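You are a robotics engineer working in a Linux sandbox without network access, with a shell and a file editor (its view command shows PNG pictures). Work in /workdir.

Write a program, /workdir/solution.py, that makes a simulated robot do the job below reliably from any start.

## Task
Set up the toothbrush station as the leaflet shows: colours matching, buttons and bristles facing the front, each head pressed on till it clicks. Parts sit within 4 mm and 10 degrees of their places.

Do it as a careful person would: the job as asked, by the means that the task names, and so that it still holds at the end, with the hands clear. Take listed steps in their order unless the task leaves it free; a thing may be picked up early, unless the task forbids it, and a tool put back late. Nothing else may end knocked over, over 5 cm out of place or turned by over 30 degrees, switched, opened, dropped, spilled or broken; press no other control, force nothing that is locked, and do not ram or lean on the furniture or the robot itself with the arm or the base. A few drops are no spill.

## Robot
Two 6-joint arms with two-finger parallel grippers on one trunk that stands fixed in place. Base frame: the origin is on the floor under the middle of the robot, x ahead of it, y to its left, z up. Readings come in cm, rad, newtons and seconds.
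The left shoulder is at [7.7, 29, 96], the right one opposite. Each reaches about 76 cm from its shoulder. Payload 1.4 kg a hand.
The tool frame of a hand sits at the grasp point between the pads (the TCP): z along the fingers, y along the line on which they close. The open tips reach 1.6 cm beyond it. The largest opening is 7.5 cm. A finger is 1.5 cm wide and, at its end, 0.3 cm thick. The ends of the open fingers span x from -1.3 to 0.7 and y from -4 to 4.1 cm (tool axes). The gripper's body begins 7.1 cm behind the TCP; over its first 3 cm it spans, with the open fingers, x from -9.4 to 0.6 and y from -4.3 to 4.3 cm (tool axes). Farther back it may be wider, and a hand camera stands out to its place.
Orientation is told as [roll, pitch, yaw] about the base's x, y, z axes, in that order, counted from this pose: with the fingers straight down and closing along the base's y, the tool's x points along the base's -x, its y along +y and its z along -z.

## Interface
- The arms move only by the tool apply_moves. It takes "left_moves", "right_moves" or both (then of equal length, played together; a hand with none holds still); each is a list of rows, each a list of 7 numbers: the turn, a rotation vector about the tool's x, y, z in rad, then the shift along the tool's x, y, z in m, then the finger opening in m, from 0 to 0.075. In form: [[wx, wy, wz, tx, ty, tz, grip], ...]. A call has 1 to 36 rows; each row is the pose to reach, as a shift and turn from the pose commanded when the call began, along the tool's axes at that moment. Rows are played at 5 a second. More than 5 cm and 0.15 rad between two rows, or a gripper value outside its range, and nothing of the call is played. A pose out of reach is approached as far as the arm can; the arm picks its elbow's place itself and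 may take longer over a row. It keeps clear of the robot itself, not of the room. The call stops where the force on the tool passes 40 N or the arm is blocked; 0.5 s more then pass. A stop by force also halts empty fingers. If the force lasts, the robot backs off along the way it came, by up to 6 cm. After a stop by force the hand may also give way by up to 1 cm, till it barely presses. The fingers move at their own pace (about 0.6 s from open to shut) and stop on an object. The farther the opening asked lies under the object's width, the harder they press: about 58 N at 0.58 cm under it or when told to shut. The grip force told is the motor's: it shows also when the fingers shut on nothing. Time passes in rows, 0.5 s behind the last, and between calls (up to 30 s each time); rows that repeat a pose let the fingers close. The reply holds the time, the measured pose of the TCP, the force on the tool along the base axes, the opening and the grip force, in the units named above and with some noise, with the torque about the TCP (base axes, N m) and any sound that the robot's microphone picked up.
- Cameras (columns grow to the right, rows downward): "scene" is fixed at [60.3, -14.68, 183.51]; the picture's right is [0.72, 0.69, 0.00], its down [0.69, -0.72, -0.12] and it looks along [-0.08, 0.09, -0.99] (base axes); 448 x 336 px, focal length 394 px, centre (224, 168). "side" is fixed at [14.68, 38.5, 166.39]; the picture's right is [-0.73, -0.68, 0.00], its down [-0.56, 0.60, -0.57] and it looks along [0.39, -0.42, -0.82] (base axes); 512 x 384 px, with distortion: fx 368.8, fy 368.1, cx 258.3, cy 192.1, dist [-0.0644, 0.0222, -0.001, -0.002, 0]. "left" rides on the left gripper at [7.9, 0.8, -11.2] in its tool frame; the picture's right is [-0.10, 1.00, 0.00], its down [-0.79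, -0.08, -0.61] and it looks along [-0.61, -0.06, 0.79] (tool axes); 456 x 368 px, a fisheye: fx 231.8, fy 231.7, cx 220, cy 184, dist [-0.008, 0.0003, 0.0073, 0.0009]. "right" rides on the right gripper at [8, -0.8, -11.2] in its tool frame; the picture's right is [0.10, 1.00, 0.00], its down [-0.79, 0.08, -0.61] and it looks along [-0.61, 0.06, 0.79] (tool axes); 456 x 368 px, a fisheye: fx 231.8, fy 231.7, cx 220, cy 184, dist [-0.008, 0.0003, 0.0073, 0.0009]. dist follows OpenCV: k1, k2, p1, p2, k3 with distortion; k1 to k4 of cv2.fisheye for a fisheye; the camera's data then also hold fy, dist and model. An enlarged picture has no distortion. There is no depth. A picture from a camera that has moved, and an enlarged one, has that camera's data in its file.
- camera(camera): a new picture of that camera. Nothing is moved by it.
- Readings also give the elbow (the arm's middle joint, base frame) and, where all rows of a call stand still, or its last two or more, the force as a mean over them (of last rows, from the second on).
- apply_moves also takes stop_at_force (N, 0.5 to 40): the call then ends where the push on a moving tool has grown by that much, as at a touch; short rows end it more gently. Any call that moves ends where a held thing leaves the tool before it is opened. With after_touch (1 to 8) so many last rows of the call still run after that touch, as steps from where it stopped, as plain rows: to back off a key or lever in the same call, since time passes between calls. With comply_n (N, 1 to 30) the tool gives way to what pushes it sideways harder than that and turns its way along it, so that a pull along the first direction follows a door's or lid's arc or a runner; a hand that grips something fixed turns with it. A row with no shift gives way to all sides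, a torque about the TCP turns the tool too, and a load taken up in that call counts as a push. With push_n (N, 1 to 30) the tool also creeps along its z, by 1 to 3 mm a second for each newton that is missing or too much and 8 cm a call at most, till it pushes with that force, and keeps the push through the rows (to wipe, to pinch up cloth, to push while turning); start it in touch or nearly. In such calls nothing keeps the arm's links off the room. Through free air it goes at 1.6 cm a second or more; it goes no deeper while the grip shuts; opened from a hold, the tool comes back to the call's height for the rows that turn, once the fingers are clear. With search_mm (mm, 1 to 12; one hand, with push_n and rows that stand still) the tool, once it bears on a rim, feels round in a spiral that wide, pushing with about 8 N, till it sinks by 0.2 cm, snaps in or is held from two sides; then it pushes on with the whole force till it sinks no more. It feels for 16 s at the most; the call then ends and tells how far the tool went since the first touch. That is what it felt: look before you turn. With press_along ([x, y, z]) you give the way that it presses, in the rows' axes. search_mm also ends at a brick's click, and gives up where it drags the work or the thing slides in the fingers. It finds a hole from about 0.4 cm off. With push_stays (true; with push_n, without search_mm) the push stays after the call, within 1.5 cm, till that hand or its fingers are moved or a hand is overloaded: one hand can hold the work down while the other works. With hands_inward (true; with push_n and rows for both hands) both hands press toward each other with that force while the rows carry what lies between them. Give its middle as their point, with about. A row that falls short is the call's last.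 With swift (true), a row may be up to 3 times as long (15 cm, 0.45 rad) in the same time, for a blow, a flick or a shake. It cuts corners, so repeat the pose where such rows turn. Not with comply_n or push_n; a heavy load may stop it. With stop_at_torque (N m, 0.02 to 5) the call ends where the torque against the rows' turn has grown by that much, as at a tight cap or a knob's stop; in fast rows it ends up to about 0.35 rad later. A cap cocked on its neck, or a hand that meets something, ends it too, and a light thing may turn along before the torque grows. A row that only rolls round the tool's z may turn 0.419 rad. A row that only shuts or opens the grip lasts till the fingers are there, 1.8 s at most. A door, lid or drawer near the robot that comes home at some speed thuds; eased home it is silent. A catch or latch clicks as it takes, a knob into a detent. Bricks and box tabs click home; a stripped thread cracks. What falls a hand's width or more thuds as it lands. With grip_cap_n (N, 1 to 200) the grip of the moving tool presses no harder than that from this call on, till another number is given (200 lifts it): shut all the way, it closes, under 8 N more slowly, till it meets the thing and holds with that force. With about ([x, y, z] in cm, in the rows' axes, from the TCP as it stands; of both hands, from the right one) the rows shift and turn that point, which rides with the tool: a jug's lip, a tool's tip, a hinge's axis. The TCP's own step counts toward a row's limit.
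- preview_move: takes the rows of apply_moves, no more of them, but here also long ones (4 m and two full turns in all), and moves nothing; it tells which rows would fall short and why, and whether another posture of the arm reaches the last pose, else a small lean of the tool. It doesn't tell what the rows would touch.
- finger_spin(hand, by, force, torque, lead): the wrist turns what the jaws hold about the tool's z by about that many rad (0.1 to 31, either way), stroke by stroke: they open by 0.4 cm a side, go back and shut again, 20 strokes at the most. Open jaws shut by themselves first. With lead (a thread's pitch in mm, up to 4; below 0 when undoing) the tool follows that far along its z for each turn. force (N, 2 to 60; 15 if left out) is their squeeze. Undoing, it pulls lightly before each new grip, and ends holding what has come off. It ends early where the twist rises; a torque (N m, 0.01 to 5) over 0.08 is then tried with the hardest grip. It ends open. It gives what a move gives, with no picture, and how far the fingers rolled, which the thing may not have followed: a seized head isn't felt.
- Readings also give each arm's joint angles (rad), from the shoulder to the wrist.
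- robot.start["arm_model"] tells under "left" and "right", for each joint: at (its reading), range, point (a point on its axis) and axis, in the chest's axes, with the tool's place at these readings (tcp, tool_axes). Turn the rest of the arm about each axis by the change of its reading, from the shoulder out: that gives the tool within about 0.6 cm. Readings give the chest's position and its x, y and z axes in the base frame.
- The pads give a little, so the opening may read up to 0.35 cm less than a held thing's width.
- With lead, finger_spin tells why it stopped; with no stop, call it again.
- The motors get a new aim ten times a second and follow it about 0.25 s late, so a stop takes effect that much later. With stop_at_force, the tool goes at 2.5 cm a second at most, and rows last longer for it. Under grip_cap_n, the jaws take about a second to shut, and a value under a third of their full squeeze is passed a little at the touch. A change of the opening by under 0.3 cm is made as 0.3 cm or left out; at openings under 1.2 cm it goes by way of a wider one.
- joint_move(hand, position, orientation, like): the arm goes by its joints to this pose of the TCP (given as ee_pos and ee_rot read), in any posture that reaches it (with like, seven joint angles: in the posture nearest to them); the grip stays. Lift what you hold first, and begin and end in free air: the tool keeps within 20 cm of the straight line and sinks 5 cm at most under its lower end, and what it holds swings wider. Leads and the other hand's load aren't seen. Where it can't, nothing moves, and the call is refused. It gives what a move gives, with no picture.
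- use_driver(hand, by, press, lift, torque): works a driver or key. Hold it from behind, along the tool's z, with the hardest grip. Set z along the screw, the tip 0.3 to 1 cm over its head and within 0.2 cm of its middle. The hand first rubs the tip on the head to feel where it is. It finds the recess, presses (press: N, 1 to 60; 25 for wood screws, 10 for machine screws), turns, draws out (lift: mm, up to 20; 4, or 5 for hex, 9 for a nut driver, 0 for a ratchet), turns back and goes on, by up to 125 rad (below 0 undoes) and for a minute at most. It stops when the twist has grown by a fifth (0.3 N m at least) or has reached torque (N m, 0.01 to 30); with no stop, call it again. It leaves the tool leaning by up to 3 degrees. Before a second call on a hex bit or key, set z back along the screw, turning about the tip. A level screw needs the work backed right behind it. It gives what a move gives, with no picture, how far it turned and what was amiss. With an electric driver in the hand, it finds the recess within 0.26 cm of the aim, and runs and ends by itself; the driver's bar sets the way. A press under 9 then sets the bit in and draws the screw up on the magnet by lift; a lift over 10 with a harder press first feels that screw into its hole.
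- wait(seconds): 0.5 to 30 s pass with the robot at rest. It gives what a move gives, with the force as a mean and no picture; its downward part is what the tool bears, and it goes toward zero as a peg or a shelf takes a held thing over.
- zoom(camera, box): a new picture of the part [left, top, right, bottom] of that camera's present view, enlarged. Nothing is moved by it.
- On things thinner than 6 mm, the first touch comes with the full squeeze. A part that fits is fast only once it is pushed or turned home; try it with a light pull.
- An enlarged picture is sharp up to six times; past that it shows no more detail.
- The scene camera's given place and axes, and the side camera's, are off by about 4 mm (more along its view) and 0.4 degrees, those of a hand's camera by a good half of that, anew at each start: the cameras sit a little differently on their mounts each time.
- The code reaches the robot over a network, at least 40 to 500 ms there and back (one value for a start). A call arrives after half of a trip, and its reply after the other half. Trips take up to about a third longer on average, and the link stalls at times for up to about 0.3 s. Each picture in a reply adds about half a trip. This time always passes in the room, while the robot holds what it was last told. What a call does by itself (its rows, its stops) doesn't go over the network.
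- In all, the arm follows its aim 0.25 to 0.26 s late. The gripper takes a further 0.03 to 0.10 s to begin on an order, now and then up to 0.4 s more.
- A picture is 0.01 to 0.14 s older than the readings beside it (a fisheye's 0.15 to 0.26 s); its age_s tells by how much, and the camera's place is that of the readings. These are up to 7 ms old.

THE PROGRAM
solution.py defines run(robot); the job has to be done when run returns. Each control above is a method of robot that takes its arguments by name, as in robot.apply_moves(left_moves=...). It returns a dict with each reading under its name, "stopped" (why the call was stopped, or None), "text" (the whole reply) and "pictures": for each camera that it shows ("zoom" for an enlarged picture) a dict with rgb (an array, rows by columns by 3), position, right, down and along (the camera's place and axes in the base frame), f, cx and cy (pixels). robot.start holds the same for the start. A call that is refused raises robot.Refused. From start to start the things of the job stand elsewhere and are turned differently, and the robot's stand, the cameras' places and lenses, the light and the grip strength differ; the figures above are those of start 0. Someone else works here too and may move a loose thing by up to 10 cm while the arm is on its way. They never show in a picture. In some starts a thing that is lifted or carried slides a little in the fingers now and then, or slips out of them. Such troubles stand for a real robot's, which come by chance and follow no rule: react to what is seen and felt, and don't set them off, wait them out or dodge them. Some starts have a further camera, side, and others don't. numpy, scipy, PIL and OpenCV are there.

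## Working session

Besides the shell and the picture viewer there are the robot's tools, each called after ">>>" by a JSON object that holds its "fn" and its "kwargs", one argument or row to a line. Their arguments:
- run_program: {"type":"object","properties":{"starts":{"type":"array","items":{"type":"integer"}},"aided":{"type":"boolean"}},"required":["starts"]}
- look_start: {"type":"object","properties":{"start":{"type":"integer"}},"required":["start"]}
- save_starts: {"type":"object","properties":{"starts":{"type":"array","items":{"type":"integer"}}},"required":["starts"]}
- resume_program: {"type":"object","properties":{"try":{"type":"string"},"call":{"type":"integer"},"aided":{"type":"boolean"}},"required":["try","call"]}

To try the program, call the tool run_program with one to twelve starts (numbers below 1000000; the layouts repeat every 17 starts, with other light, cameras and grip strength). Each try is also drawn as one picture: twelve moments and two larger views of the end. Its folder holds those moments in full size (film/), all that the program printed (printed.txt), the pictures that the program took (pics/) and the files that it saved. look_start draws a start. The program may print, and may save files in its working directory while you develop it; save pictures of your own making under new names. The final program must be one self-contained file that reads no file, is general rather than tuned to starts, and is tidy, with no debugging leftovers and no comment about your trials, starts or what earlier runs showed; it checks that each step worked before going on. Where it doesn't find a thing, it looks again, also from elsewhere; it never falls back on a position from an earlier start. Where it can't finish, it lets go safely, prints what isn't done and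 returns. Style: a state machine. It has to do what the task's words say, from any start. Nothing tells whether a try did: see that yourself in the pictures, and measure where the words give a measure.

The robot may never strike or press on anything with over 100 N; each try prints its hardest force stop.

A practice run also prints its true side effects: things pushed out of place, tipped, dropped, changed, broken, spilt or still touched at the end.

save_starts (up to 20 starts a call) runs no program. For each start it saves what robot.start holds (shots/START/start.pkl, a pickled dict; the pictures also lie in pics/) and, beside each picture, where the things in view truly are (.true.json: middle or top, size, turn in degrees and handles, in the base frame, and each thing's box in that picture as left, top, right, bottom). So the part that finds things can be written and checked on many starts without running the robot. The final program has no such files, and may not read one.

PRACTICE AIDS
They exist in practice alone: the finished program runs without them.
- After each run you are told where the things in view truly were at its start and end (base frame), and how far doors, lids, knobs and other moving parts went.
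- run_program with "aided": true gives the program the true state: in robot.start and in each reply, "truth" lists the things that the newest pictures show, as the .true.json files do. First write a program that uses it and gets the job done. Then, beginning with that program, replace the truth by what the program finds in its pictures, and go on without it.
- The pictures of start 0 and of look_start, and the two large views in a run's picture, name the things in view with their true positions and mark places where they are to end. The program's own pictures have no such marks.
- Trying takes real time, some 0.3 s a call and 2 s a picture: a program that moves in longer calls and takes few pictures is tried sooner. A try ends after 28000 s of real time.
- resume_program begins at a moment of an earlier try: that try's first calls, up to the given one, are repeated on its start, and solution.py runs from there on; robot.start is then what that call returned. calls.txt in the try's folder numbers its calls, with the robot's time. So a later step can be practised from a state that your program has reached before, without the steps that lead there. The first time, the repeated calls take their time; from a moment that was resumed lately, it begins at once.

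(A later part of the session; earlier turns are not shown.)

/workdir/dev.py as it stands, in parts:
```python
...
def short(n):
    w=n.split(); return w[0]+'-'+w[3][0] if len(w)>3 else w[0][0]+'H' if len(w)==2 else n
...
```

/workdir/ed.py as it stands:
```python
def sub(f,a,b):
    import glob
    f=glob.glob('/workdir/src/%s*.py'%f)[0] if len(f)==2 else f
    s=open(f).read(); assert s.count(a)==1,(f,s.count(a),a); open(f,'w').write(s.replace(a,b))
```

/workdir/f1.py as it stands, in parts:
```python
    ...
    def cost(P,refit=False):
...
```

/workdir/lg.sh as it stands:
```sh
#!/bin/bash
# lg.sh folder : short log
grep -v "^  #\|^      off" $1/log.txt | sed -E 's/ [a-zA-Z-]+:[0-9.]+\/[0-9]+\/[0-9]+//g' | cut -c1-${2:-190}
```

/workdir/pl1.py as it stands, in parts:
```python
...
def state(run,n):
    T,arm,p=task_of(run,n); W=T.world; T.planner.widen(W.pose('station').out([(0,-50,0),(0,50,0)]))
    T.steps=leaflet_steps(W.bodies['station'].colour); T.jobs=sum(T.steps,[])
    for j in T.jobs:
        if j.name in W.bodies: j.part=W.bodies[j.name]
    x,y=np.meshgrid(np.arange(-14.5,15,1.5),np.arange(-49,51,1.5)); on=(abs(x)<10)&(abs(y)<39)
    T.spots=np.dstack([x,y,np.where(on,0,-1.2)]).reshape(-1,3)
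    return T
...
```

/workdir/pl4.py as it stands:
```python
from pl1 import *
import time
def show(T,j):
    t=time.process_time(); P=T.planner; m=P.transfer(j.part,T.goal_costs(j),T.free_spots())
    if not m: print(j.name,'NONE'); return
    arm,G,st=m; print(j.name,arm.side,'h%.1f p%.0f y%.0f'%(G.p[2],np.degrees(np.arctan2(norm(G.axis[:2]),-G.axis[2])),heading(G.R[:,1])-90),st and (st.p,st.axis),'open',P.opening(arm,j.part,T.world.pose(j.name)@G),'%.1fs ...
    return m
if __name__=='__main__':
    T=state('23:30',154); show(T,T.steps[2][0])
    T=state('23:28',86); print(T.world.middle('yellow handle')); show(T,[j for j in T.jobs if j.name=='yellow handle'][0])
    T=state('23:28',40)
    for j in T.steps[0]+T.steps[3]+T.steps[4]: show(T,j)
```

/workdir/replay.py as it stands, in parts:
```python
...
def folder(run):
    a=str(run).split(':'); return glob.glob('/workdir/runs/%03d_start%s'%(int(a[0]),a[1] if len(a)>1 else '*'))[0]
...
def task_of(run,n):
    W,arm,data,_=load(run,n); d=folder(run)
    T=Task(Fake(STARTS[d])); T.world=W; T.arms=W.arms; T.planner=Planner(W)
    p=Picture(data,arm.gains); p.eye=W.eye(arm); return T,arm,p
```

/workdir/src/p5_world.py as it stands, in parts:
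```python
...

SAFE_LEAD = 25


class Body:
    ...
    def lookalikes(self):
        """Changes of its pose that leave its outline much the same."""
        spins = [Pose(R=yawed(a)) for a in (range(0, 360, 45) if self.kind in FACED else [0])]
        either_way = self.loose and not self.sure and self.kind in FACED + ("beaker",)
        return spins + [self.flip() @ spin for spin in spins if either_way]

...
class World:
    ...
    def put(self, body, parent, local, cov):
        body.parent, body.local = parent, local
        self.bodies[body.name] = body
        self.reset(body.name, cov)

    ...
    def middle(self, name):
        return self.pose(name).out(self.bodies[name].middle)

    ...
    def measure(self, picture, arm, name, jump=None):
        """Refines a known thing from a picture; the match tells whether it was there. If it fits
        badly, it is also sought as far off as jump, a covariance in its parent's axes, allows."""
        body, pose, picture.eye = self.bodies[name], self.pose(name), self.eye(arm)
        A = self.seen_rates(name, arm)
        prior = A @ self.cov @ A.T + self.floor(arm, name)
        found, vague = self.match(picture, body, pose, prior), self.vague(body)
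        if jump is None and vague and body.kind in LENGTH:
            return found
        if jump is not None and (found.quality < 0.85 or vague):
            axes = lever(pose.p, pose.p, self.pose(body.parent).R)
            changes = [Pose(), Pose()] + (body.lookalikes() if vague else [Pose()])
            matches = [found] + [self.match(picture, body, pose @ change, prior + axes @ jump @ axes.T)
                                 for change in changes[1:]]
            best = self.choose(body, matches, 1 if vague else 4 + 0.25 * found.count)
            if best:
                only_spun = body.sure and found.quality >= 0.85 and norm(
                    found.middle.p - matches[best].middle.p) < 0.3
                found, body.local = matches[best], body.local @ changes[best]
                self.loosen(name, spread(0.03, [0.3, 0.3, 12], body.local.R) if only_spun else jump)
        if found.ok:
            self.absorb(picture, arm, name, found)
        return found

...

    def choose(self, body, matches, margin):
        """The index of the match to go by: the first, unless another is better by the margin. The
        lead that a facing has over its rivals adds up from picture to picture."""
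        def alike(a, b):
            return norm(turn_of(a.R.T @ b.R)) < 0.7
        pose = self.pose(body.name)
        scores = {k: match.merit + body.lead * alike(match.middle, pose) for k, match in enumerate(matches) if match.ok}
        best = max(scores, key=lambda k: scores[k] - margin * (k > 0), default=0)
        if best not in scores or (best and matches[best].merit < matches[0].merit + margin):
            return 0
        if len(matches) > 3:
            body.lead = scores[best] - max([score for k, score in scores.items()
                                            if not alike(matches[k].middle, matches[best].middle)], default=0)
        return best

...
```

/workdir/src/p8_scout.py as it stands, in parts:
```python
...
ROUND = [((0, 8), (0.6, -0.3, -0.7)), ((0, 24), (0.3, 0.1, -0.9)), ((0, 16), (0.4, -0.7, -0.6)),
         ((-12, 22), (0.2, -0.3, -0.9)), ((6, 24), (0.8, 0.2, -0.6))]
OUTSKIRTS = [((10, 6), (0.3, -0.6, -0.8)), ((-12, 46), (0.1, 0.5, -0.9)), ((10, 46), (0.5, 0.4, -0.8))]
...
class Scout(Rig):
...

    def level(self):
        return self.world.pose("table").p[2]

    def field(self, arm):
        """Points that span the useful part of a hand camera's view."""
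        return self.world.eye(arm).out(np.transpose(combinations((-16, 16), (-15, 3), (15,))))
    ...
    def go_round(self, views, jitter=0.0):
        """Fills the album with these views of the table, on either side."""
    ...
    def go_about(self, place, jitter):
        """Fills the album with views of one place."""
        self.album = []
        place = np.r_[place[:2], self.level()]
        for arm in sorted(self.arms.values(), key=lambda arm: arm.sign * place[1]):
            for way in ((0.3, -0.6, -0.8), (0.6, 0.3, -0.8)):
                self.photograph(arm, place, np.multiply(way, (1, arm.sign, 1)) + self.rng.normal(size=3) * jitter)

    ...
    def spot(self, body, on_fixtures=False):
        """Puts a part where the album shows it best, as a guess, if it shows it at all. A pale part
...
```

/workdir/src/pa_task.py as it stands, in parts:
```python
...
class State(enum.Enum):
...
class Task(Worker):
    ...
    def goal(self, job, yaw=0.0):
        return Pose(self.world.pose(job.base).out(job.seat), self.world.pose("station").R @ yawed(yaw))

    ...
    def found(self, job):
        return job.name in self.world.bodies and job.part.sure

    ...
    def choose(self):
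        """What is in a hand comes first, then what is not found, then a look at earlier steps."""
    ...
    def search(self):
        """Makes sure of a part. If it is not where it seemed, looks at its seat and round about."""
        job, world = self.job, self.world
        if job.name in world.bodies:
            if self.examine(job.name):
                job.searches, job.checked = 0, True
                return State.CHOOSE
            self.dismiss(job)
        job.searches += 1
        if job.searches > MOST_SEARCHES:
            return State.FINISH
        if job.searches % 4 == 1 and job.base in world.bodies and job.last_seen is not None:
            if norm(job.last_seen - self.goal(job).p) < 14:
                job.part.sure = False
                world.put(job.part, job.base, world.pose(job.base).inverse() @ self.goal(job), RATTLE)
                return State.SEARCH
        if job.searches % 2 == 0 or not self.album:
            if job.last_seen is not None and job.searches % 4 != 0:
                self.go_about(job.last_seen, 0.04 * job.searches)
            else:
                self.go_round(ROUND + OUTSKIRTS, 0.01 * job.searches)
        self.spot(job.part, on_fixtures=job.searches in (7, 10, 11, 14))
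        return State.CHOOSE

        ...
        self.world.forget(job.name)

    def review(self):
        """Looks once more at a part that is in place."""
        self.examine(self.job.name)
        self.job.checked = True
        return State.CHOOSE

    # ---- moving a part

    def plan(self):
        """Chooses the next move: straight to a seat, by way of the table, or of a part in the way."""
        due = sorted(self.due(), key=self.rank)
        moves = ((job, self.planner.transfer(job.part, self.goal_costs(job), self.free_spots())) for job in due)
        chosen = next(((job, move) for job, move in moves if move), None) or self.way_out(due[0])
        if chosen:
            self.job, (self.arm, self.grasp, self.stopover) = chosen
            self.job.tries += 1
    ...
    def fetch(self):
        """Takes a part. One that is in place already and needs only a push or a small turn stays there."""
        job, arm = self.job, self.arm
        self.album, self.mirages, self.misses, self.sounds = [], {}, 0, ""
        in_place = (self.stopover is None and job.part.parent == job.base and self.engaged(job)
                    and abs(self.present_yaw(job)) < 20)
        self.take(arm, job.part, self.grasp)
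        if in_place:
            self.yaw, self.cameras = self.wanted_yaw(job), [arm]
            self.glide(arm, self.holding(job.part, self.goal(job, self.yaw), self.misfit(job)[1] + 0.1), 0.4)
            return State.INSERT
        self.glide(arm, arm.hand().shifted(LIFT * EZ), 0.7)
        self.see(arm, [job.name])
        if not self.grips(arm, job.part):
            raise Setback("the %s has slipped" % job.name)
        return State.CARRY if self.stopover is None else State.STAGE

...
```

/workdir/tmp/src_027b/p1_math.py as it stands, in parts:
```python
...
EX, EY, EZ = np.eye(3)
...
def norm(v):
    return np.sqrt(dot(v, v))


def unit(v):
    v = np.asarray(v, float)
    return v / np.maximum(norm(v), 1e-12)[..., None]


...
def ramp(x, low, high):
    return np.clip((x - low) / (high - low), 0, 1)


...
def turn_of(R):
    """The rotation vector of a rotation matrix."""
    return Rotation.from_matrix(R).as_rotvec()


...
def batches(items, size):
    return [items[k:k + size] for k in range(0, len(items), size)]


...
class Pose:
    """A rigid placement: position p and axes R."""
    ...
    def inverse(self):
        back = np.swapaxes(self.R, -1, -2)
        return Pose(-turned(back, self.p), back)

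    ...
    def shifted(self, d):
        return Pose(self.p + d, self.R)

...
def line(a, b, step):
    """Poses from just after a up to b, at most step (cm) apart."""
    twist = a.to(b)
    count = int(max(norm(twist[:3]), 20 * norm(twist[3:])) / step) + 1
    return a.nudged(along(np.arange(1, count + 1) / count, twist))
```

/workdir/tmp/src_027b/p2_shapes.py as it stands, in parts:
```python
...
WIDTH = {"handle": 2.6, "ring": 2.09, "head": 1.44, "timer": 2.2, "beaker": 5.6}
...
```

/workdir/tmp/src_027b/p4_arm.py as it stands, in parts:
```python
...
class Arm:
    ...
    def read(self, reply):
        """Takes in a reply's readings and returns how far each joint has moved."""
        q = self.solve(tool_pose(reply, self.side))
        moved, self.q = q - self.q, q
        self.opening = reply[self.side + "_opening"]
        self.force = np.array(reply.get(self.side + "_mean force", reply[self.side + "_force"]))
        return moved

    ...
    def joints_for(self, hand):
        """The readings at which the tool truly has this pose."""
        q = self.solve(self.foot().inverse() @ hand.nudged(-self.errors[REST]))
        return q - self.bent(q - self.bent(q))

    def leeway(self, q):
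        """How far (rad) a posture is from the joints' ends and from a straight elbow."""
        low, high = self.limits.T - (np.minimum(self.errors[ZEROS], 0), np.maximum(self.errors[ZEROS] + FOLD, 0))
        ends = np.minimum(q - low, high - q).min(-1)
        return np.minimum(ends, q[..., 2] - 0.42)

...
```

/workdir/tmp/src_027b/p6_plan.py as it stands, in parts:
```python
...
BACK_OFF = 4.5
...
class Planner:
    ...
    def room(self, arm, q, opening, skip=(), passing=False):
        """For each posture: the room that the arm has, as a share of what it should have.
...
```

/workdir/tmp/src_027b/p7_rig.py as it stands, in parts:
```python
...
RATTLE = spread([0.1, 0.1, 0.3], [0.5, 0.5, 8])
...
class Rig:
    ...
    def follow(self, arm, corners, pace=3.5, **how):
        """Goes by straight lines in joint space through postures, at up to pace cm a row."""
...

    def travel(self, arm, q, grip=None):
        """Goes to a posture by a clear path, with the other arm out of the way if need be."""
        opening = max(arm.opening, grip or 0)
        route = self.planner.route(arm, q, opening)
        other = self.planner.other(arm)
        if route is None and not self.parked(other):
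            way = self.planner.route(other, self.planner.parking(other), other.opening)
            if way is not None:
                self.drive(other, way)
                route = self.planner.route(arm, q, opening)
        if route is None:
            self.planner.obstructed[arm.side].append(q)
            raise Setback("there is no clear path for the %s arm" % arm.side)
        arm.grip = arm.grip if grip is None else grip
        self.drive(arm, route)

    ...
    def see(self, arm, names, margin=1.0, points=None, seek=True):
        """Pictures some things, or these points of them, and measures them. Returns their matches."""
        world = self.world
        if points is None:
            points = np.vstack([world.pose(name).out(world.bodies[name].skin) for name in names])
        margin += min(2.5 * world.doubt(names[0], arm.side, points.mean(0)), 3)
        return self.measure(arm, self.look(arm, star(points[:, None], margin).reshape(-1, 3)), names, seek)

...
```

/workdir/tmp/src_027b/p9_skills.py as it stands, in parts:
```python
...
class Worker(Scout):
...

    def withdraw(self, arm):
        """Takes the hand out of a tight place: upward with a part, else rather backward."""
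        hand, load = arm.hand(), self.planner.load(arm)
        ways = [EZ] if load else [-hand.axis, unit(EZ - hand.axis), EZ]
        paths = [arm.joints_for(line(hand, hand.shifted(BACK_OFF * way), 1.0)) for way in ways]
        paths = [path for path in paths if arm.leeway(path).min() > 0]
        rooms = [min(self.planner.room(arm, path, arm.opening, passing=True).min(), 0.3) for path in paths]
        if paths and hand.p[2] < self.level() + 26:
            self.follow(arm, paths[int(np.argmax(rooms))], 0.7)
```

```bash
cd /workdir && python3 - <<'E'
from ed import sub
sub('pa','''        if job.searches % 4 == 1 and job.base in world.bodies and job.last_seen is not None:
            if norm(job.last_seen - self.goal(job).p) < 14:
                job.part.sure = False
                world.put(job.part, job.base, world.pose(job.base).inverse() @ self.goal(job), RATTLE)
                return State.SEARCH
        if job.searches % 2 == 0 or not self.album:
            if job.last_seen is not None and job.searches % 4 != 0:
                self.go_about(job.last_seen, 0.04 * job.searches)
            else:
                self.go_round(ROUND + OUTSKIRTS, 0.01 * job.searches)
        self.spot(job.part, on_fixtures=job.searches in (7, 10, 11, 14))
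''','''        phase, was_seen = job.searches % 4, job.last_seen is not None
        if phase == 1 and was_seen and job.base in world.bodies and norm(job.last_seen - self.goal(job).p) < 14:
            job.part.sure = False
            world.put(job.part, job.base, world.pose(job.base).inverse() @ self.goal(job), RATTLE)
            return State.SEARCH
        if phase % 2 == 0 or not self.album:
            if was_seen and phase:
                self.go_about(job.last_seen, 0.03 * job.searches)
            else:
                self.go_round(ROUND + OUTSKIRTS, 0.01 * job.searches)
        self.spot(job.part, on_fixtures=job.searches > 4 and phase > 1)
''')
sub('p5','''            changes = [Pose(), Pose()] + (body.lookalikes() if vague else [Pose()])
''','''            changes = [Pose(), Pose()] + (body.lookalikes() if vague else [Pose()])
            if body.parent in self.arms:
                changes += [Pose(-slid * pose.R[2]) for slid in SLIDES]
''')
sub('p5','''best = self.choose(body, matches, 1 if vague else 4 + 0.25 * found.count)''','''best = self.choose(body, matches, vague)''')
sub('p5','''    def choose(self, body, matches, margin):
        """The index of the match to go by: the first, unless another is better by the margin. The
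        lead that a facing has over its rivals adds up from picture to picture."""
        def alike(a, b):
            return norm(turn_of(a.R.T @ b.R)) < 0.7
        pose = self.pose(body.name)
''','''    def choose(self, body, matches, vague):
        """The index of the match to go by: the first, unless another is better by a margin. The
        lead that a facing has over its rivals adds up from picture to picture."""
        def alike(a, b):
            return norm(turn_of(a.R.T @ b.R)) < 0.7
        pose, margin = self.pose(body.name), 1 if vague else 4 + 0.25 * matches[0].count
''')
sub('p5','''        if len(matches) > 3:
''','''        if vague:
''')
sub('p5','''SAFE_LEAD = 25
''','''SAFE_LEAD = 25
SLIDES = (1.5, 3.2)  # how far below its place in the fingers a part is also sought
''')
sub('p9','''
    def withdraw(self, arm):
        """Takes the hand out of a tight place: upward with a part, else rather backward."""
        hand, load = arm.hand(), self.planner.load(arm)
        ways = [EZ] if load else [-hand.axis, unit(EZ - hand.axis), EZ]
        paths = [arm.joints_for(line(hand, hand.shifted(BACK_OFF * way), 1.0)) for way in ways]
        paths = [path for path in paths if arm.leeway(path).min() > 0]
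        rooms = [min(self.planner.room(arm, path, arm.opening, passing=True).min(), 0.3) for path in paths]
        if paths and hand.p[2] < self.level() + 26:
            self.follow(arm, paths[int(np.argmax(rooms))], 0.7)
''','')
sub('p7','''    def travel(self, arm, q, grip=None):
        """Goes to a posture by a clear path, with the other arm out of the way if need be."""
        opening = max(arm.opening, grip or 0)
''','''    def withdraw(self, arm):
        """Takes the hand out of a tight place: upward with a part, else rather backward."""
        hand, load = arm.hand(), self.planner.load(arm)
        ways = [EZ] if load else [-hand.axis, unit(EZ - hand.axis), EZ]
        paths = [arm.joints_for(line(hand, hand.shifted(BACK_OFF * way), 1.0)) for way in ways]
        paths = [path[np.minimum.accumulate(arm.leeway(path)) > 0] for path in paths]
        paths = [path for path in paths if len(path) > 1]
        rooms = [min(self.planner.room(arm, path, arm.opening, passing=True).min(), 0.3) + 0.02 * len(path)
                 for path in paths]
        if paths and hand.p[2] < self.level() + 26:
            self.follow(arm, paths[int(np.argmax(rooms))], 0.7)

    def travel(self, arm, q, grip=None):
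        """Goes to a posture by a clear path, with the other arm out of the way if need be. A part
        that is about to touch something is lifted first."""
        if self.planner.load(arm) and self.planner.room(arm, arm.q[None], arm.opening, passing=True) < 0.2:
            self.withdraw(arm)
        opening = max(arm.opening, grip or 0)
''')
sub('p8','''    def level(self):
        return self.world.pose("table").p[2]

''','')
sub('p7','''    # ---- moving
''','''    def level(self):
        return self.world.pose("table").p[2]

    # ---- moving
''')
sub('pa','''        self.see(arm, [job.name])
        if not self.grips''','''        self.see(arm, [job.name], 2.0)
        if not self.grips''')
E
grep -n "def line" -A10 src/p1_math.py; cat > t1.py <<'E'
from pl1 import *
for run,n,nm in(('27:59',137,'head for the yellow handle'),('26:3',61,'pink handle'),('26:7',216,'timer')):
    T,arm,p=task_of(run,n); W=T.world; b=W.bodies[nm]; b.lead=100; m0=W.middle(nm)
    m,=T.measure(arm,p,[nm]); print(run,m.quality,m.count,W.middle(nm)-m0)
E
python3 t1.py; grep -h "timer d" runs/027*/log.txt | grep -c "tilt [0-9]*/17"
```

```text
175:def line(a, b, step):
176-    """Poses from just after a up to b, at most step (cm) apart."""
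177-    twist = a.to(b)
178-    count = int(max(norm(twist[:3]), 20 * norm(twist[3:])) / step) + 1
179-    return a.nudged(along(np.arange(1, count + 1) / count, twist))
27:59 0.8765432098765432 81 [-0.13 -0.04 -3.02]
26:3 0.9761904761904762 84 [-0.05  0.15 -3.94]
26:7 0.8275862068965517 58 [-0.95 -2.04 -1.28]
0
```

```bash
cd /workdir && for s in 53 57; do echo "--- $s"; n=$(grep -n "SETBACK" runs/027_start$s/log.txt | head -1 | cut -d: -f1); sed -n "$((n-8)),$((n+14))p" runs/027_start$s/log.txt | cut -c1-210; done; echo --- 66; ./lg.sh runs/027_start66 170 | grep -B7 -A8 "did not shut" | head -50
```

```text
--- 53
  #497 t995 l n4 d3.43 g2.64  [42.63 16.09 92.36] F [ 1.  -0.3 -0.4] op 2.68 0.2   
  #498 t997 r n1 d0.00 g0.00 {'seconds': 0.7} [ 31.   -36.48 105.18] F [0.7 0.  0.2] op 7.5 0.1   
v108 #499 l f411 hand 0.08 0.10 station:0.92/1/116 board:1.00/1/19 *pH:0.79/1/132 tH:0.82/1/144 yH:0.76/1/109 ring-t:0.91/1/11 ring-p:0.86/0/7 ring-y:1.00/1/6 head-t:1.00/1/47 head-p:1.00/0/27 pH d[ 1.  -0.4 -0
    pH True (array([ 0.05, -0.  ,  0.29]), array([-0.91, -1.02]))
== PLAN #499  cpu124 real971
   plan head-y right h2.8 p50 y-10 None
== FETCH #499 head-y cpu126 real976
  #500 t1004 l n13 d33.06 g2.64  [ 28.39  42.94 104.82] F [-0.5  0.7 -1.8] op 2.68 0.1   
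!!!! SETBACK there is no clear path for the right arm
== RECOVER #500 head-y cpu126 real978
  #501 t1006 l n4 d0.00 g2.64  [ 28.37  42.9  104.86] F [-0.6 -0.9 -1.4] op 2.68 0.0   
  #502 t1008 r n4 d0.00 g7.50  [ 30.95 -36.47 105.19] F [ 0.6 -0.8 -0.4] op 7.5 0.1   
== PLAN #502  cpu126 real979
   plan head-y left h3.0 p55 y-20 None
== FETCH #502 head-y cpu128 real981
  #503 t1015 l n25 d66.37 g3.64  [ 49.65 -14.44  79.92] F [-2.3  1.8  1.5] op 3.68 0.0   
  #504 t1017 r n1 d0.00 g0.00 {'seconds': 0.7} [ 30.92 -36.48 105.19] F [0.  0.  0.2] op 7.5 0.0   
v109 #505 l f746 hand 0.06 0.08 board:1.00/0/18 *head-y:0.92/1/156 timer:0.68/1/25 head-y d[-0. -0. -0.] T[2 0 0] yaw 9/10 tilt 1/0
  #506 t1020 l n3 d1.02 g3.64  [ 50.51 -14.57  79.56] F [-2.7  3.3  0.6] op 3.68 0.0   
  #507 t1023 l n6 d3.46 g3.64 {'stop_at_force': 18} [ 53.19 -15.15  77.47] F [-3.7  3.5 -0.7] op 3.68 0.0   
  #508 t1024 r n1 d0.00 g0.00 {'seconds': 0.7} [ 30.91 -36.48 105.19] F [ 0.7 -1.1  0.3] op 7.5 0.1   
v110 #509 l f600 hand 0.09 0.11 board:1.00/0/15 *head-y:0.89/2/132 timer:0.53/4/30 head-y d[ 0.  -0.  -0.1] T[2 0 0] yaw 10/10 tilt 1/0
  #510 t1027 l n2 d0.92 g3.64  [ 53.4  -15.07  77.43] F [ 1.  -2.5 -0.6] op 3.68 0.2   
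--- 57
v120 #505 l f419 hand 0.09 0.14 station:0.98/2/106 board:1.00/1/27 *yH:0.84/6/134 beaker:0.70/1/47 tH:0.59/0/34 pH:0.87/2/144 ring-p:1.00/1/12 ring-y:1.00/1/8 head-p:0.92/1/49 head-y:0.95/1/22 yH d[ 1.3 -0.3 -0
    yH False (array([ 0.3 , -0.05,  0.47]), array([-2.55,  1.08]))
== PLAN #505  cpu122 real877
   plan yH left h7.7 p55 y-140 None
== FETCH #505 yH cpu125 real882
  #506 t769 l n27 d7.62 g4.80  [40.47  7.68 86.11] F [-0.3  0.3  0.2] op 4.78 0.0   
  #507 t770 r n1 d0.00 g0.00 {'seconds': 0.7} [ 31.17 -36.85 105.01] F [1.2 0.2 0.1] op 2.68 0.0   
v121 #508 l f471 hand 0.12 0.12 station:0.96/1/108 board:1.00/1/17 *yH:0.58/3/76 pH:0.76/1/63 ring-p:1.00/1/17 ring-y:0.94/2/18 head-p:1.00/1/26 head-y:1.00/0/76 yH d[-0.4  0.2  0.5] T[ 1 -1  0] yaw -3/-1 tilt 
!!!! SETBACK the yellow handle is not where it was
== RECOVER #508 yH cpu126 real889
  #509 t772 l n4 d0.00 g4.80  [40.51  7.64 86.1 ] F [-0.1  0.8  0. ] op 4.78 0.0   
  #510 t775 l n9 d4.71 g4.80  [37.66  5.65 88.98] F [ 0.6 -0.8 -2.2] op 4.78 0.0   
  #511 t776 r n4 d0.00 g2.64  [ 31.15 -36.85 105.01] F [ 0.3 -0.3 -1.1] op 2.68 0.0   
== SEARCH #511 yH cpu126 real892
  #512 t783 l n30 d4.21 g4.80  [38.91  6.92 92.72] F [-0.3 -0.9 -0.5] op 4.78 0.2   
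  #513 t784 r n1 d0.00 g0.00 {'seconds': 0.7} [ 31.14 -36.84 105.02] F [-0.1 -0.2  0. ] op 2.68 0.1   
v122 #514 l f410 hand 0.20 0.27 station:1.00/2/114 board:1.00/1/19 *yH:0.77/2/132 tH:0.87/1/77 pH:0.91/1/85 ring-p:1.00/1/8 ring-y:1.00/1/8 head-t:1.00/1/33 head-p:1.00/1/14 head-y:1.00/1/34 yH d[ 0.2  1.1 -0.1
    yH True [43.56  9.19 84.33] [-0.01 -0.01  1.  ] [1.   0.   0.01]
== PLAN #514  cpu127 real899
   plan pH right h5.5 p70 y0 None
== FETCH #514 pH cpu129 real901
  #515 t791 l n16 d39.63 g4.80  [ 28.5   43.03 105.05] F [ 1.4 -0.1  1.2] op 4.78 0.0   
  #516 t796 r n20 d55.91 g4.80  [38.4  14.21 83.09] F [-0.5 -1.3  0.8] op 4.78 0.0   
--- 66
v070 #269 r f659 hand 0.02 0.02 *station:0.98/1/142 *tH:0.98/1/57 tH d[ 0.6 -0.1  0.1] T[0 0 1] yaw 0/0 tilt 0/0
   misfit [0.1  0.02 0.13] [ 0.92 -0.27  0.24] doubt 0.49  True
== PLAN #269  cpu97 real601
   plan yH left h8.7 p90 y0 None
== FETCH #269 yH cpu100 real608
v071 #273 l f363 hand 0.16 0.22 *yH:0.97/1/204 yH d[ 0. -0.  0.] T[-1  0  0] yaw -91/0 tilt 90/90
v072 #277 l f311 hand 0.04 0.04 *yH:0.93/1/225 yH d[ 0. -0.  0.] T[-1  0  0] yaw -90/0 tilt 90/90
!!!! SETBACK the fingers did not shut on the yellow handle
== RECOVER #281 yH cpu102 real622
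== SEARCH #284 yH cpu102 real624
v073 #287 l f474 hand 0.09 0.11 *yH:0.98/0/220 yH d[ 0.1 -1.1  0.8] T[ 0 -1  1] yaw -88/0 tilt 90/90
    yH True [52.86 32.57 77.13] [1. 0. 0.] [ 0.   -0.08 -1.  ]
== PLAN #287  cpu104 real631
   plan yH left h8.7 p90 y10 None
== FETCH #287 yH cpu108 real637
v074 #290 l f365 hand 0.21 0.21 *yH:0.97/3/205 yH d[-0.1  0.8 -0.1] T[-1  0  1] yaw -88/0 tilt 90/90
v075 #294 l f316 hand 0.08 0.06 *yH:0.97/2/225 yH d[-0.  -0.  -0.1] T[-1  0  1] yaw -89/0 tilt 90/90
!!!! SETBACK the fingers did not shut on the yellow handle
== RECOVER #299 yH cpu108 real647
== SEARCH #302 yH cpu108 real649
v076 #305 l f475 hand 0.20 0.27 *yH:0.96/2/220 yH d[ 0.1 -0.1 -0. ] T[0 0 1] yaw -89/0 tilt 90/90
    yH True [52.85 32.63 77.14] [1. 0. 0.] [ 0.   -0.07 -1.  ]
== PLAN #305  cpu110 real655
   plan yH left h5.4 p90 y0 (array([32.95, 16.62, 75.34]), array([0.99, 0.  , 0.12]))
== FETCH #305 yH cpu114 real662
v077 #308 l f451 hand 0.15 0.17 *yH:0.97/3/237 yH d[-0.   0.3 -0. ] T[-1  0  1] yaw -89/0 tilt 90/90
```

```bash
cd /workdir && grep -n "#27[3-9] \|#28[01] \|#29[4-9] " runs/027_start66/log.txt | cut -c1-150; ./lg.sh runs/027_start57 200 | sed -n '/REVIEW #5/,$p' | grep -v "^v" | head -40; grep -B3 "^v120" runs/027_start57/log.txt | cut -c1-200; grep  "^v11[89]\|^v12[0-4]" runs/027_start57/log.txt | sed -E 's/ [a-zA-Z-]+:[0-9.]+\/[0-9]+\/[0-9]+//g'
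```

```text
409:v071 #273 l f363 hand 0.16 0.22 board:0.95/2/21 *yH:0.97/1/204 yH d[ 0. -0.  0.] T[-1  0  0] yaw -91/0 tilt 90/90
410:  #274 t454 l n4 d1.28 g4.80  [53.72 32.78 80.52] F [ 2.4 -1.7  0.6] op 4.82 0.1   
411:  #275 t456 l n6 d3.41 g4.80 {'stop_at_force': 18} [53.69 32.34 77.29] F [-1.1 -0.4 -0.5] op 4.82 0.0   
412:  #276 t458 r n1 d0.00 g0.00 {'seconds': 0.7} [ 28.36 -42.71 104.88] F [ 0.2 -0.6 -0.4] op 7.49 0.0   
413:v072 #277 l f311 hand 0.04 0.04 board:0.93/1/14 *yH:0.93/1/225 yH d[ 0. -0.  0.] T[-1  0  0] yaw -90/0 tilt 90/90
414:  #278 t459 l n2 d0.69 g4.80  [53.16 32.42 77.15] F [-2.9  0.4 -0.1] op 4.82 0.0   
415:  #279 t460 l n2 d0.64 g4.80  [53.55 32.34 77.22] F [-3.7 -0.5 -0.5] op 4.82 0.1   
416:  #280 t462 l n2 d0.00 g0.00 {'grip_cap_n': 35} [53.84 32.38 77.27] F [-2.   0.3  0.7] op 3.42 31.5   
417:  #281 t463 l n2 d0.00 g4.80 {'grip_cap_n': 200} [53.84 32.36 77.27] F [-1.9 -0.1 -0.3] op 4.82 0.1   
419:== RECOVER #281 yH cpu102 real622
437:v075 #294 l f316 hand 0.08 0.06 *yH:0.97/2/225 yH d[-0.  -0.  -0.1] T[-1  0  1] yaw -89/0 tilt 90/90
438:  #295 t488 l n2 d0.69 g4.80  [53.21 32.53 77.67] F [-2.5  0.1  0.1] op 4.82 0.1   
439:  #296 t489 l n2 d0.84 g4.80  [53.54 32.54 77.71] F [2.6 0.  0.6] op 4.82 0.1   
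440:  #297 t490 l n2 d0.25 g4.80  [53.22 32.51 77.16] F [ 4.1  0.1 -0.6] op 4.82 0.1   
441:  #298 t492 l n2 d0.00 g0.00 {'grip_cap_n': 35} [53.69 32.44 77.51] F [ 1.7 -0.8  2.1] op 3.42 31.5   
442:  #299 t493 l n2 d0.00 g4.80 {'grip_cap_n': 200} [53.7  32.33 77.5 ] F [0.1 0.2 0.9] op 4.82 0.0   
444:== RECOVER #299 yH cpu108 real647
== REVIEW #501 yH cpu121 real871
    yH False (array([ 0.3 , -0.05,  0.47]), array([-2.55,  1.08]))
== PLAN #505  cpu122 real877
   plan yH left h7.7 p55 y-140 None
== FETCH #505 yH cpu125 real882
!!!! SETBACK the yellow handle is not where it was
== RECOVER #508 yH cpu126 real889
== SEARCH #511 yH cpu126 real892
    yH True [43.56  9.19 84.33] [-0.01 -0.01  1.  ] [1.   0.   0.01]
== PLAN #514  cpu127 real899
   plan pH right h5.5 p70 y0 None
== FETCH #514 pH cpu129 real901
   held [-0.35  0.    5.45] planned [-0.28  0.    5.5 ] [-0.    0.17 -0.33]
== INSERT #527 pH cpu130 real914
   misfit [0.18 0.02 0.28] [ 1.54 -0.88  0.19] doubt 1.63  True
== RELEASE #528 pH cpu130 real916
   misfit [0.01 0.02 0.1 ] [-0.04 -0.1   0.22] doubt 0.82  True
== PLAN #533  cpu131 real920
   plan timer right h6.1 p50 y40 None
== FETCH #533 timer cpu133 real923
   held [-0.07 -0.07  6.15] planned [-0.12 -0.1   6.13] [ 0.05 -0.05  0.45]
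== CARRY #545 timer cpu134 real935
== ALIGN #548 timer cpu135 real943
   misfit [0.23 3.13 0.96] [ 0.3   2.27 31.35] doubt 0.24  True
== INSERT #555 timer cpu137 real953
   misfit [ 0.08 -0.02  0.05] [-0.76  0.04 -0.25] doubt 0.62  True
== RELEASE #568 timer cpu137 real963
   misfit [0.04 0.05 0.13] [-0.08  0.42  0.5 ] doubt 0.55  True
== PLAN #574  cpu138 real968
   plan beaker right h4.4 p95 y50 (array([ 44.87, -16.96,  77.88]), array([ 0.29, -0.96,  0.  ]))
== FETCH #574 beaker cpu146 real980
   held [0.02 0.02 4.4 ] planned [0.  0.  4.4] [-0.12  0.11  0.02]
== STAGE #589 beaker cpu148 real997
== SEARCH #604 beaker cpu148 real1010
    beaker True [ 46.02 -21.03  77.89] [ 0.29 -0.96  0.03] [-0.8  -0.26 -0.54]
== PLAN #607  cpu149 real1014
   plan beaker right h5.8 p55 y60 None
== FETCH #607 beaker cpu150 real1016
   held [-0.03 -0.05  5.51] planned [0.  0.  5.8] [-0.77  0.44 -2.99]
== CARRY #620 beaker cpu151 real1027
  #502 t754 r n18 d46.15 g2.64  [ 31.22 -36.88 105.04] F [ 1.3 -0.4  1.1] op 2.68 0.1   
  #503 t758 l n12 d14.90 g2.64  [37.7  10.98 92.44] F [0.  0.9 0.4] op 2.58 0.0   
  #504 t759 r n1 d0.00 g0.00 {'seconds': 0.7} [ 31.2  -36.86 105.03] F [ 1.5 -0.1  1.2] op 2.68 0.2   
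v120 #505 l f419 hand 0.09 0.14 station:0.98/2/106 board:1.00/1/27 *yH:0.84/6/134 beaker:0.70/1/47 tH:0.59/0/34 pH:0.87/2/144 ring-p:1.00/1/12 ring-y:1.00/1/8 head-p:0.92/1/49 head-y:0.95/1/22 yH d[ 1
v118 #500 r f879 hand 0.12 0.15 *yH:0.00/0/0 *head-y:0.91/2/199 head-y d[ 0.7 -0.1  0.2] T[ 3 -1  0] yaw 3/3 tilt 0/1 yH d[ 0.7 -0.2  0. ] T[ 0 -1  1] yaw -1/-1 tilt 0/0
v119 #501 l f1215 hand 0.04 0.09 *yH:0.00/0/0 *head-y:0.92/2/114 head-y d[ 0.   0.1 -0.1] T[ 3 -1  0] yaw 3/3 tilt 0/1 yH d[0.  0.1 0. ] T[ 0 -1  1] yaw -1/-1 tilt 0/0
v120 #505 l f419 hand 0.09 0.14 *yH:0.84/6/134 yH d[ 1.3 -0.3 -0.7] T[ 1 -2  0] yaw -3/-1 tilt 0/0
v121 #508 l f471 hand 0.12 0.12 *yH:0.58/3/76 yH d[-0.4  0.2  0.5] T[ 1 -1  0] yaw -3/-1 tilt 1/0
v122 #514 l f410 hand 0.20 0.27 *yH:0.77/2/132 yH d[ 0.2  1.1 -0.1] T[1 0 0] yaw -0/-1 tilt 0/0
v123 #518 r f416 hand 0.11 0.11 *pH:0.98/2/163 pH d[0. 0. 0.] T[ 0 -1  1] yaw -1/-1 tilt 0/0
v124 #522 r f339 hand 0.17 0.10 *pH:0.90/2/149 pH d[-0.  0.  0.] T[ 0 -1  1] yaw -1/-1 tilt 0/0
```

```bash
cd /workdir && python3 - <<'E'
from ed import sub
sub('p6','''        for posture in self.obstructed[arm.side]:
            cost += ramp(norm(postures - posture).min(0), 0.7, 0.1)
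''','''        for live in batches(np.flatnonzero(np.isfinite(cost)), 1000):
            cost[live[self.room(arm, postures[0, live], WIDTH[body.kind], [body.name]) < -0.15]] = np.inf
        for posture in self.obstructed[arm.side]:
            cost += ramp(norm(postures - posture).min(0), 0.7, 0.1)
''')
sub('p6','''        """What it costs to take or leave a part with the hand at each of these poses: to go
        between there and above it with the part, and between there and behind it without."""''','''        """What it costs to take or leave a part with the hand at each of these poses: to go between there
        and above it with the part, to go between there and behind it without, and to shut there."""''')
sub('pa','''return np.hypot(beside, above) < 0.3 and tilt < 7''','''return beside < 0.45 and abs(above) < 0.28 and tilt < 7''')
E
cat pl6.py; cat > t2.py <<'E'
from pl4 import *
T=state('27:66',70); j=[j for j in T.jobs if j.name=='yellow handle'][0]; show(T,j)
for run in sys.argv[1:]:
    L=open(folder(run)+'/log.txt').read()
    for m in list(re.finditer(r'== PLAN.*\n   plan (\S+) (.*)\n',L))[3:]:
        n=max(int(x) for x in re.findall(r'^v(\d+)',L[:m.start()],re.M)); T=state(run,n); j=[j for j in T.jobs if short(j.name)==m.group(1)][0]
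        print(run,m.group(2)[:22],end='  -> '); show(T,j)
E
python3 t2.py 27:51 27:62
```

```text
from pl4 import *
def first_plan(run):
    return max(int(x) for x in re.findall(r'^v(\d+)',open(folder(run)+'/log.txt').read().split('== PLAN')[0],re.M))
def seat(T,j):
    T.world.put(j.part,j.base,T.world.pose(j.base).inverse()@T.goal(j),spread(0.02,0.2)); j.part.sure=True
if __name__=='__main__':
  for run in sys.argv[1:]:
    T=state(run,first_plan(run)); W=T.world; print(run,W.pose('board').p)
    for a in T.arms.values(): a.q=T.planner.parking(a)
    for j in sorted(T.steps[0],key=T.rank):
        for k in range(3):
            m=show(T,j)
            if not m or m[2] is None: break
            print('      board coords',W.pose('board').into(m[2].out(j.part.middle))); W.put(j.part,'table',W.pose('table').inverse()@m[2],spread(0.02,0.2))
        seat(T,j)
yellow handle left h5.4 p90 y0 (array([34.22, 16.52, 75.32]), array([0.99, 0.  , 0.14])) open 4.8 6.0s
27:51 left h6.6 p75 y10 None  -> teal handle left h6.6 p75 y0 None open 4.8 4.0s
27:51 left h9.9 p90 y10 None  -> yellow handle left h9.9 p90 y10 None open 4.3 3.8s
27:51 left h1.4 p55 y-230 No  -> ring for the teal handle left h1.4 p55 y-230 None open 4.29 0.8s
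27:51 right h1.6 p35 y80 Non  -> ring for the yellow handle right h1.6 p35 y80 None open 4.29 0.8s
27:51 right h1.6 p40 y50 Non  -> ring for the pink handle right h1.6 p40 y50 None open 4.29 0.7s
27:51 right h2.8 p50 y10 Non  -> head for the teal handle right h2.8 p50 y10 None open 3.1399999999999997 3.6s
27:51 right h2.7 p55 y-10 No  -> head for the pink handle right h2.7 p55 y-10 None open 3.1399999999999997 3.3s
27:51 right h2.5 p35 y-10 No  -> head for the yellow handle right h2.5 p35 y-10 None open 3.6399999999999997 3.0s
27:51 right h6.1 p45 y-210 N  -> timer right h6.1 p45 y-210 None open 4.4 1.7s
27:51 right h5.8 p35 y-170 N  -> beaker right h5.8 p35 y-170 None open 7.5 1.2s
27:62 left h6.6 p70 y0 None  -> teal handle left h6.6 p70 y0 None open 4.8 3.7s
27:62 left h5.3 p100 y0 (arr  -> yellow handle left h5.4 p95 y0 (array([32.5 , 31.62, 75.32]), array([0.99, 0.01, 0.13])) open 4.8 6.2s
27:62 left h6.6 p75 y10 None  -> yellow handle left h6.6 p70 y0 None open 4.8 3.9s
27:62 left h1.6 p20 y-250 No  -> ring for the teal handle left h1.6 p20 y-250 None open 4.29 0.9s
27:62 left h1.6 p30 y-10 Non  -> ring for the yellow handle left h1.6 p30 y-10 None open 4.29 0.8s
27:62 left h1.6 p40 y-170 No  -> ring for the pink handle left h1.6 p40 y-170 None open 4.29 0.6s
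27:62 left h2.9 p35 y-10 Non  -> head for the teal handle left h2.9 p35 y-10 None open 3.6399999999999997 3.0s
27:62 left h3.0 p55 y-20 Non  -> head for the pink handle left h3.0 p55 y-20 None open 3.6399999999999997 2.9s
27:62 left h3.4 p55 y-30 Non  -> head for the yellow handle left h3.4 p55 y-30 None open 3.6399999999999997 3.0s
27:62 left h5.2 p50 y10 None  -> timer left h5.2 p50 y10 None open 4.4 1.6s
27:62 left h5.8 p55 y90 None  -> beaker left h5.8 p55 y90 None open 7.5 1.2s
```

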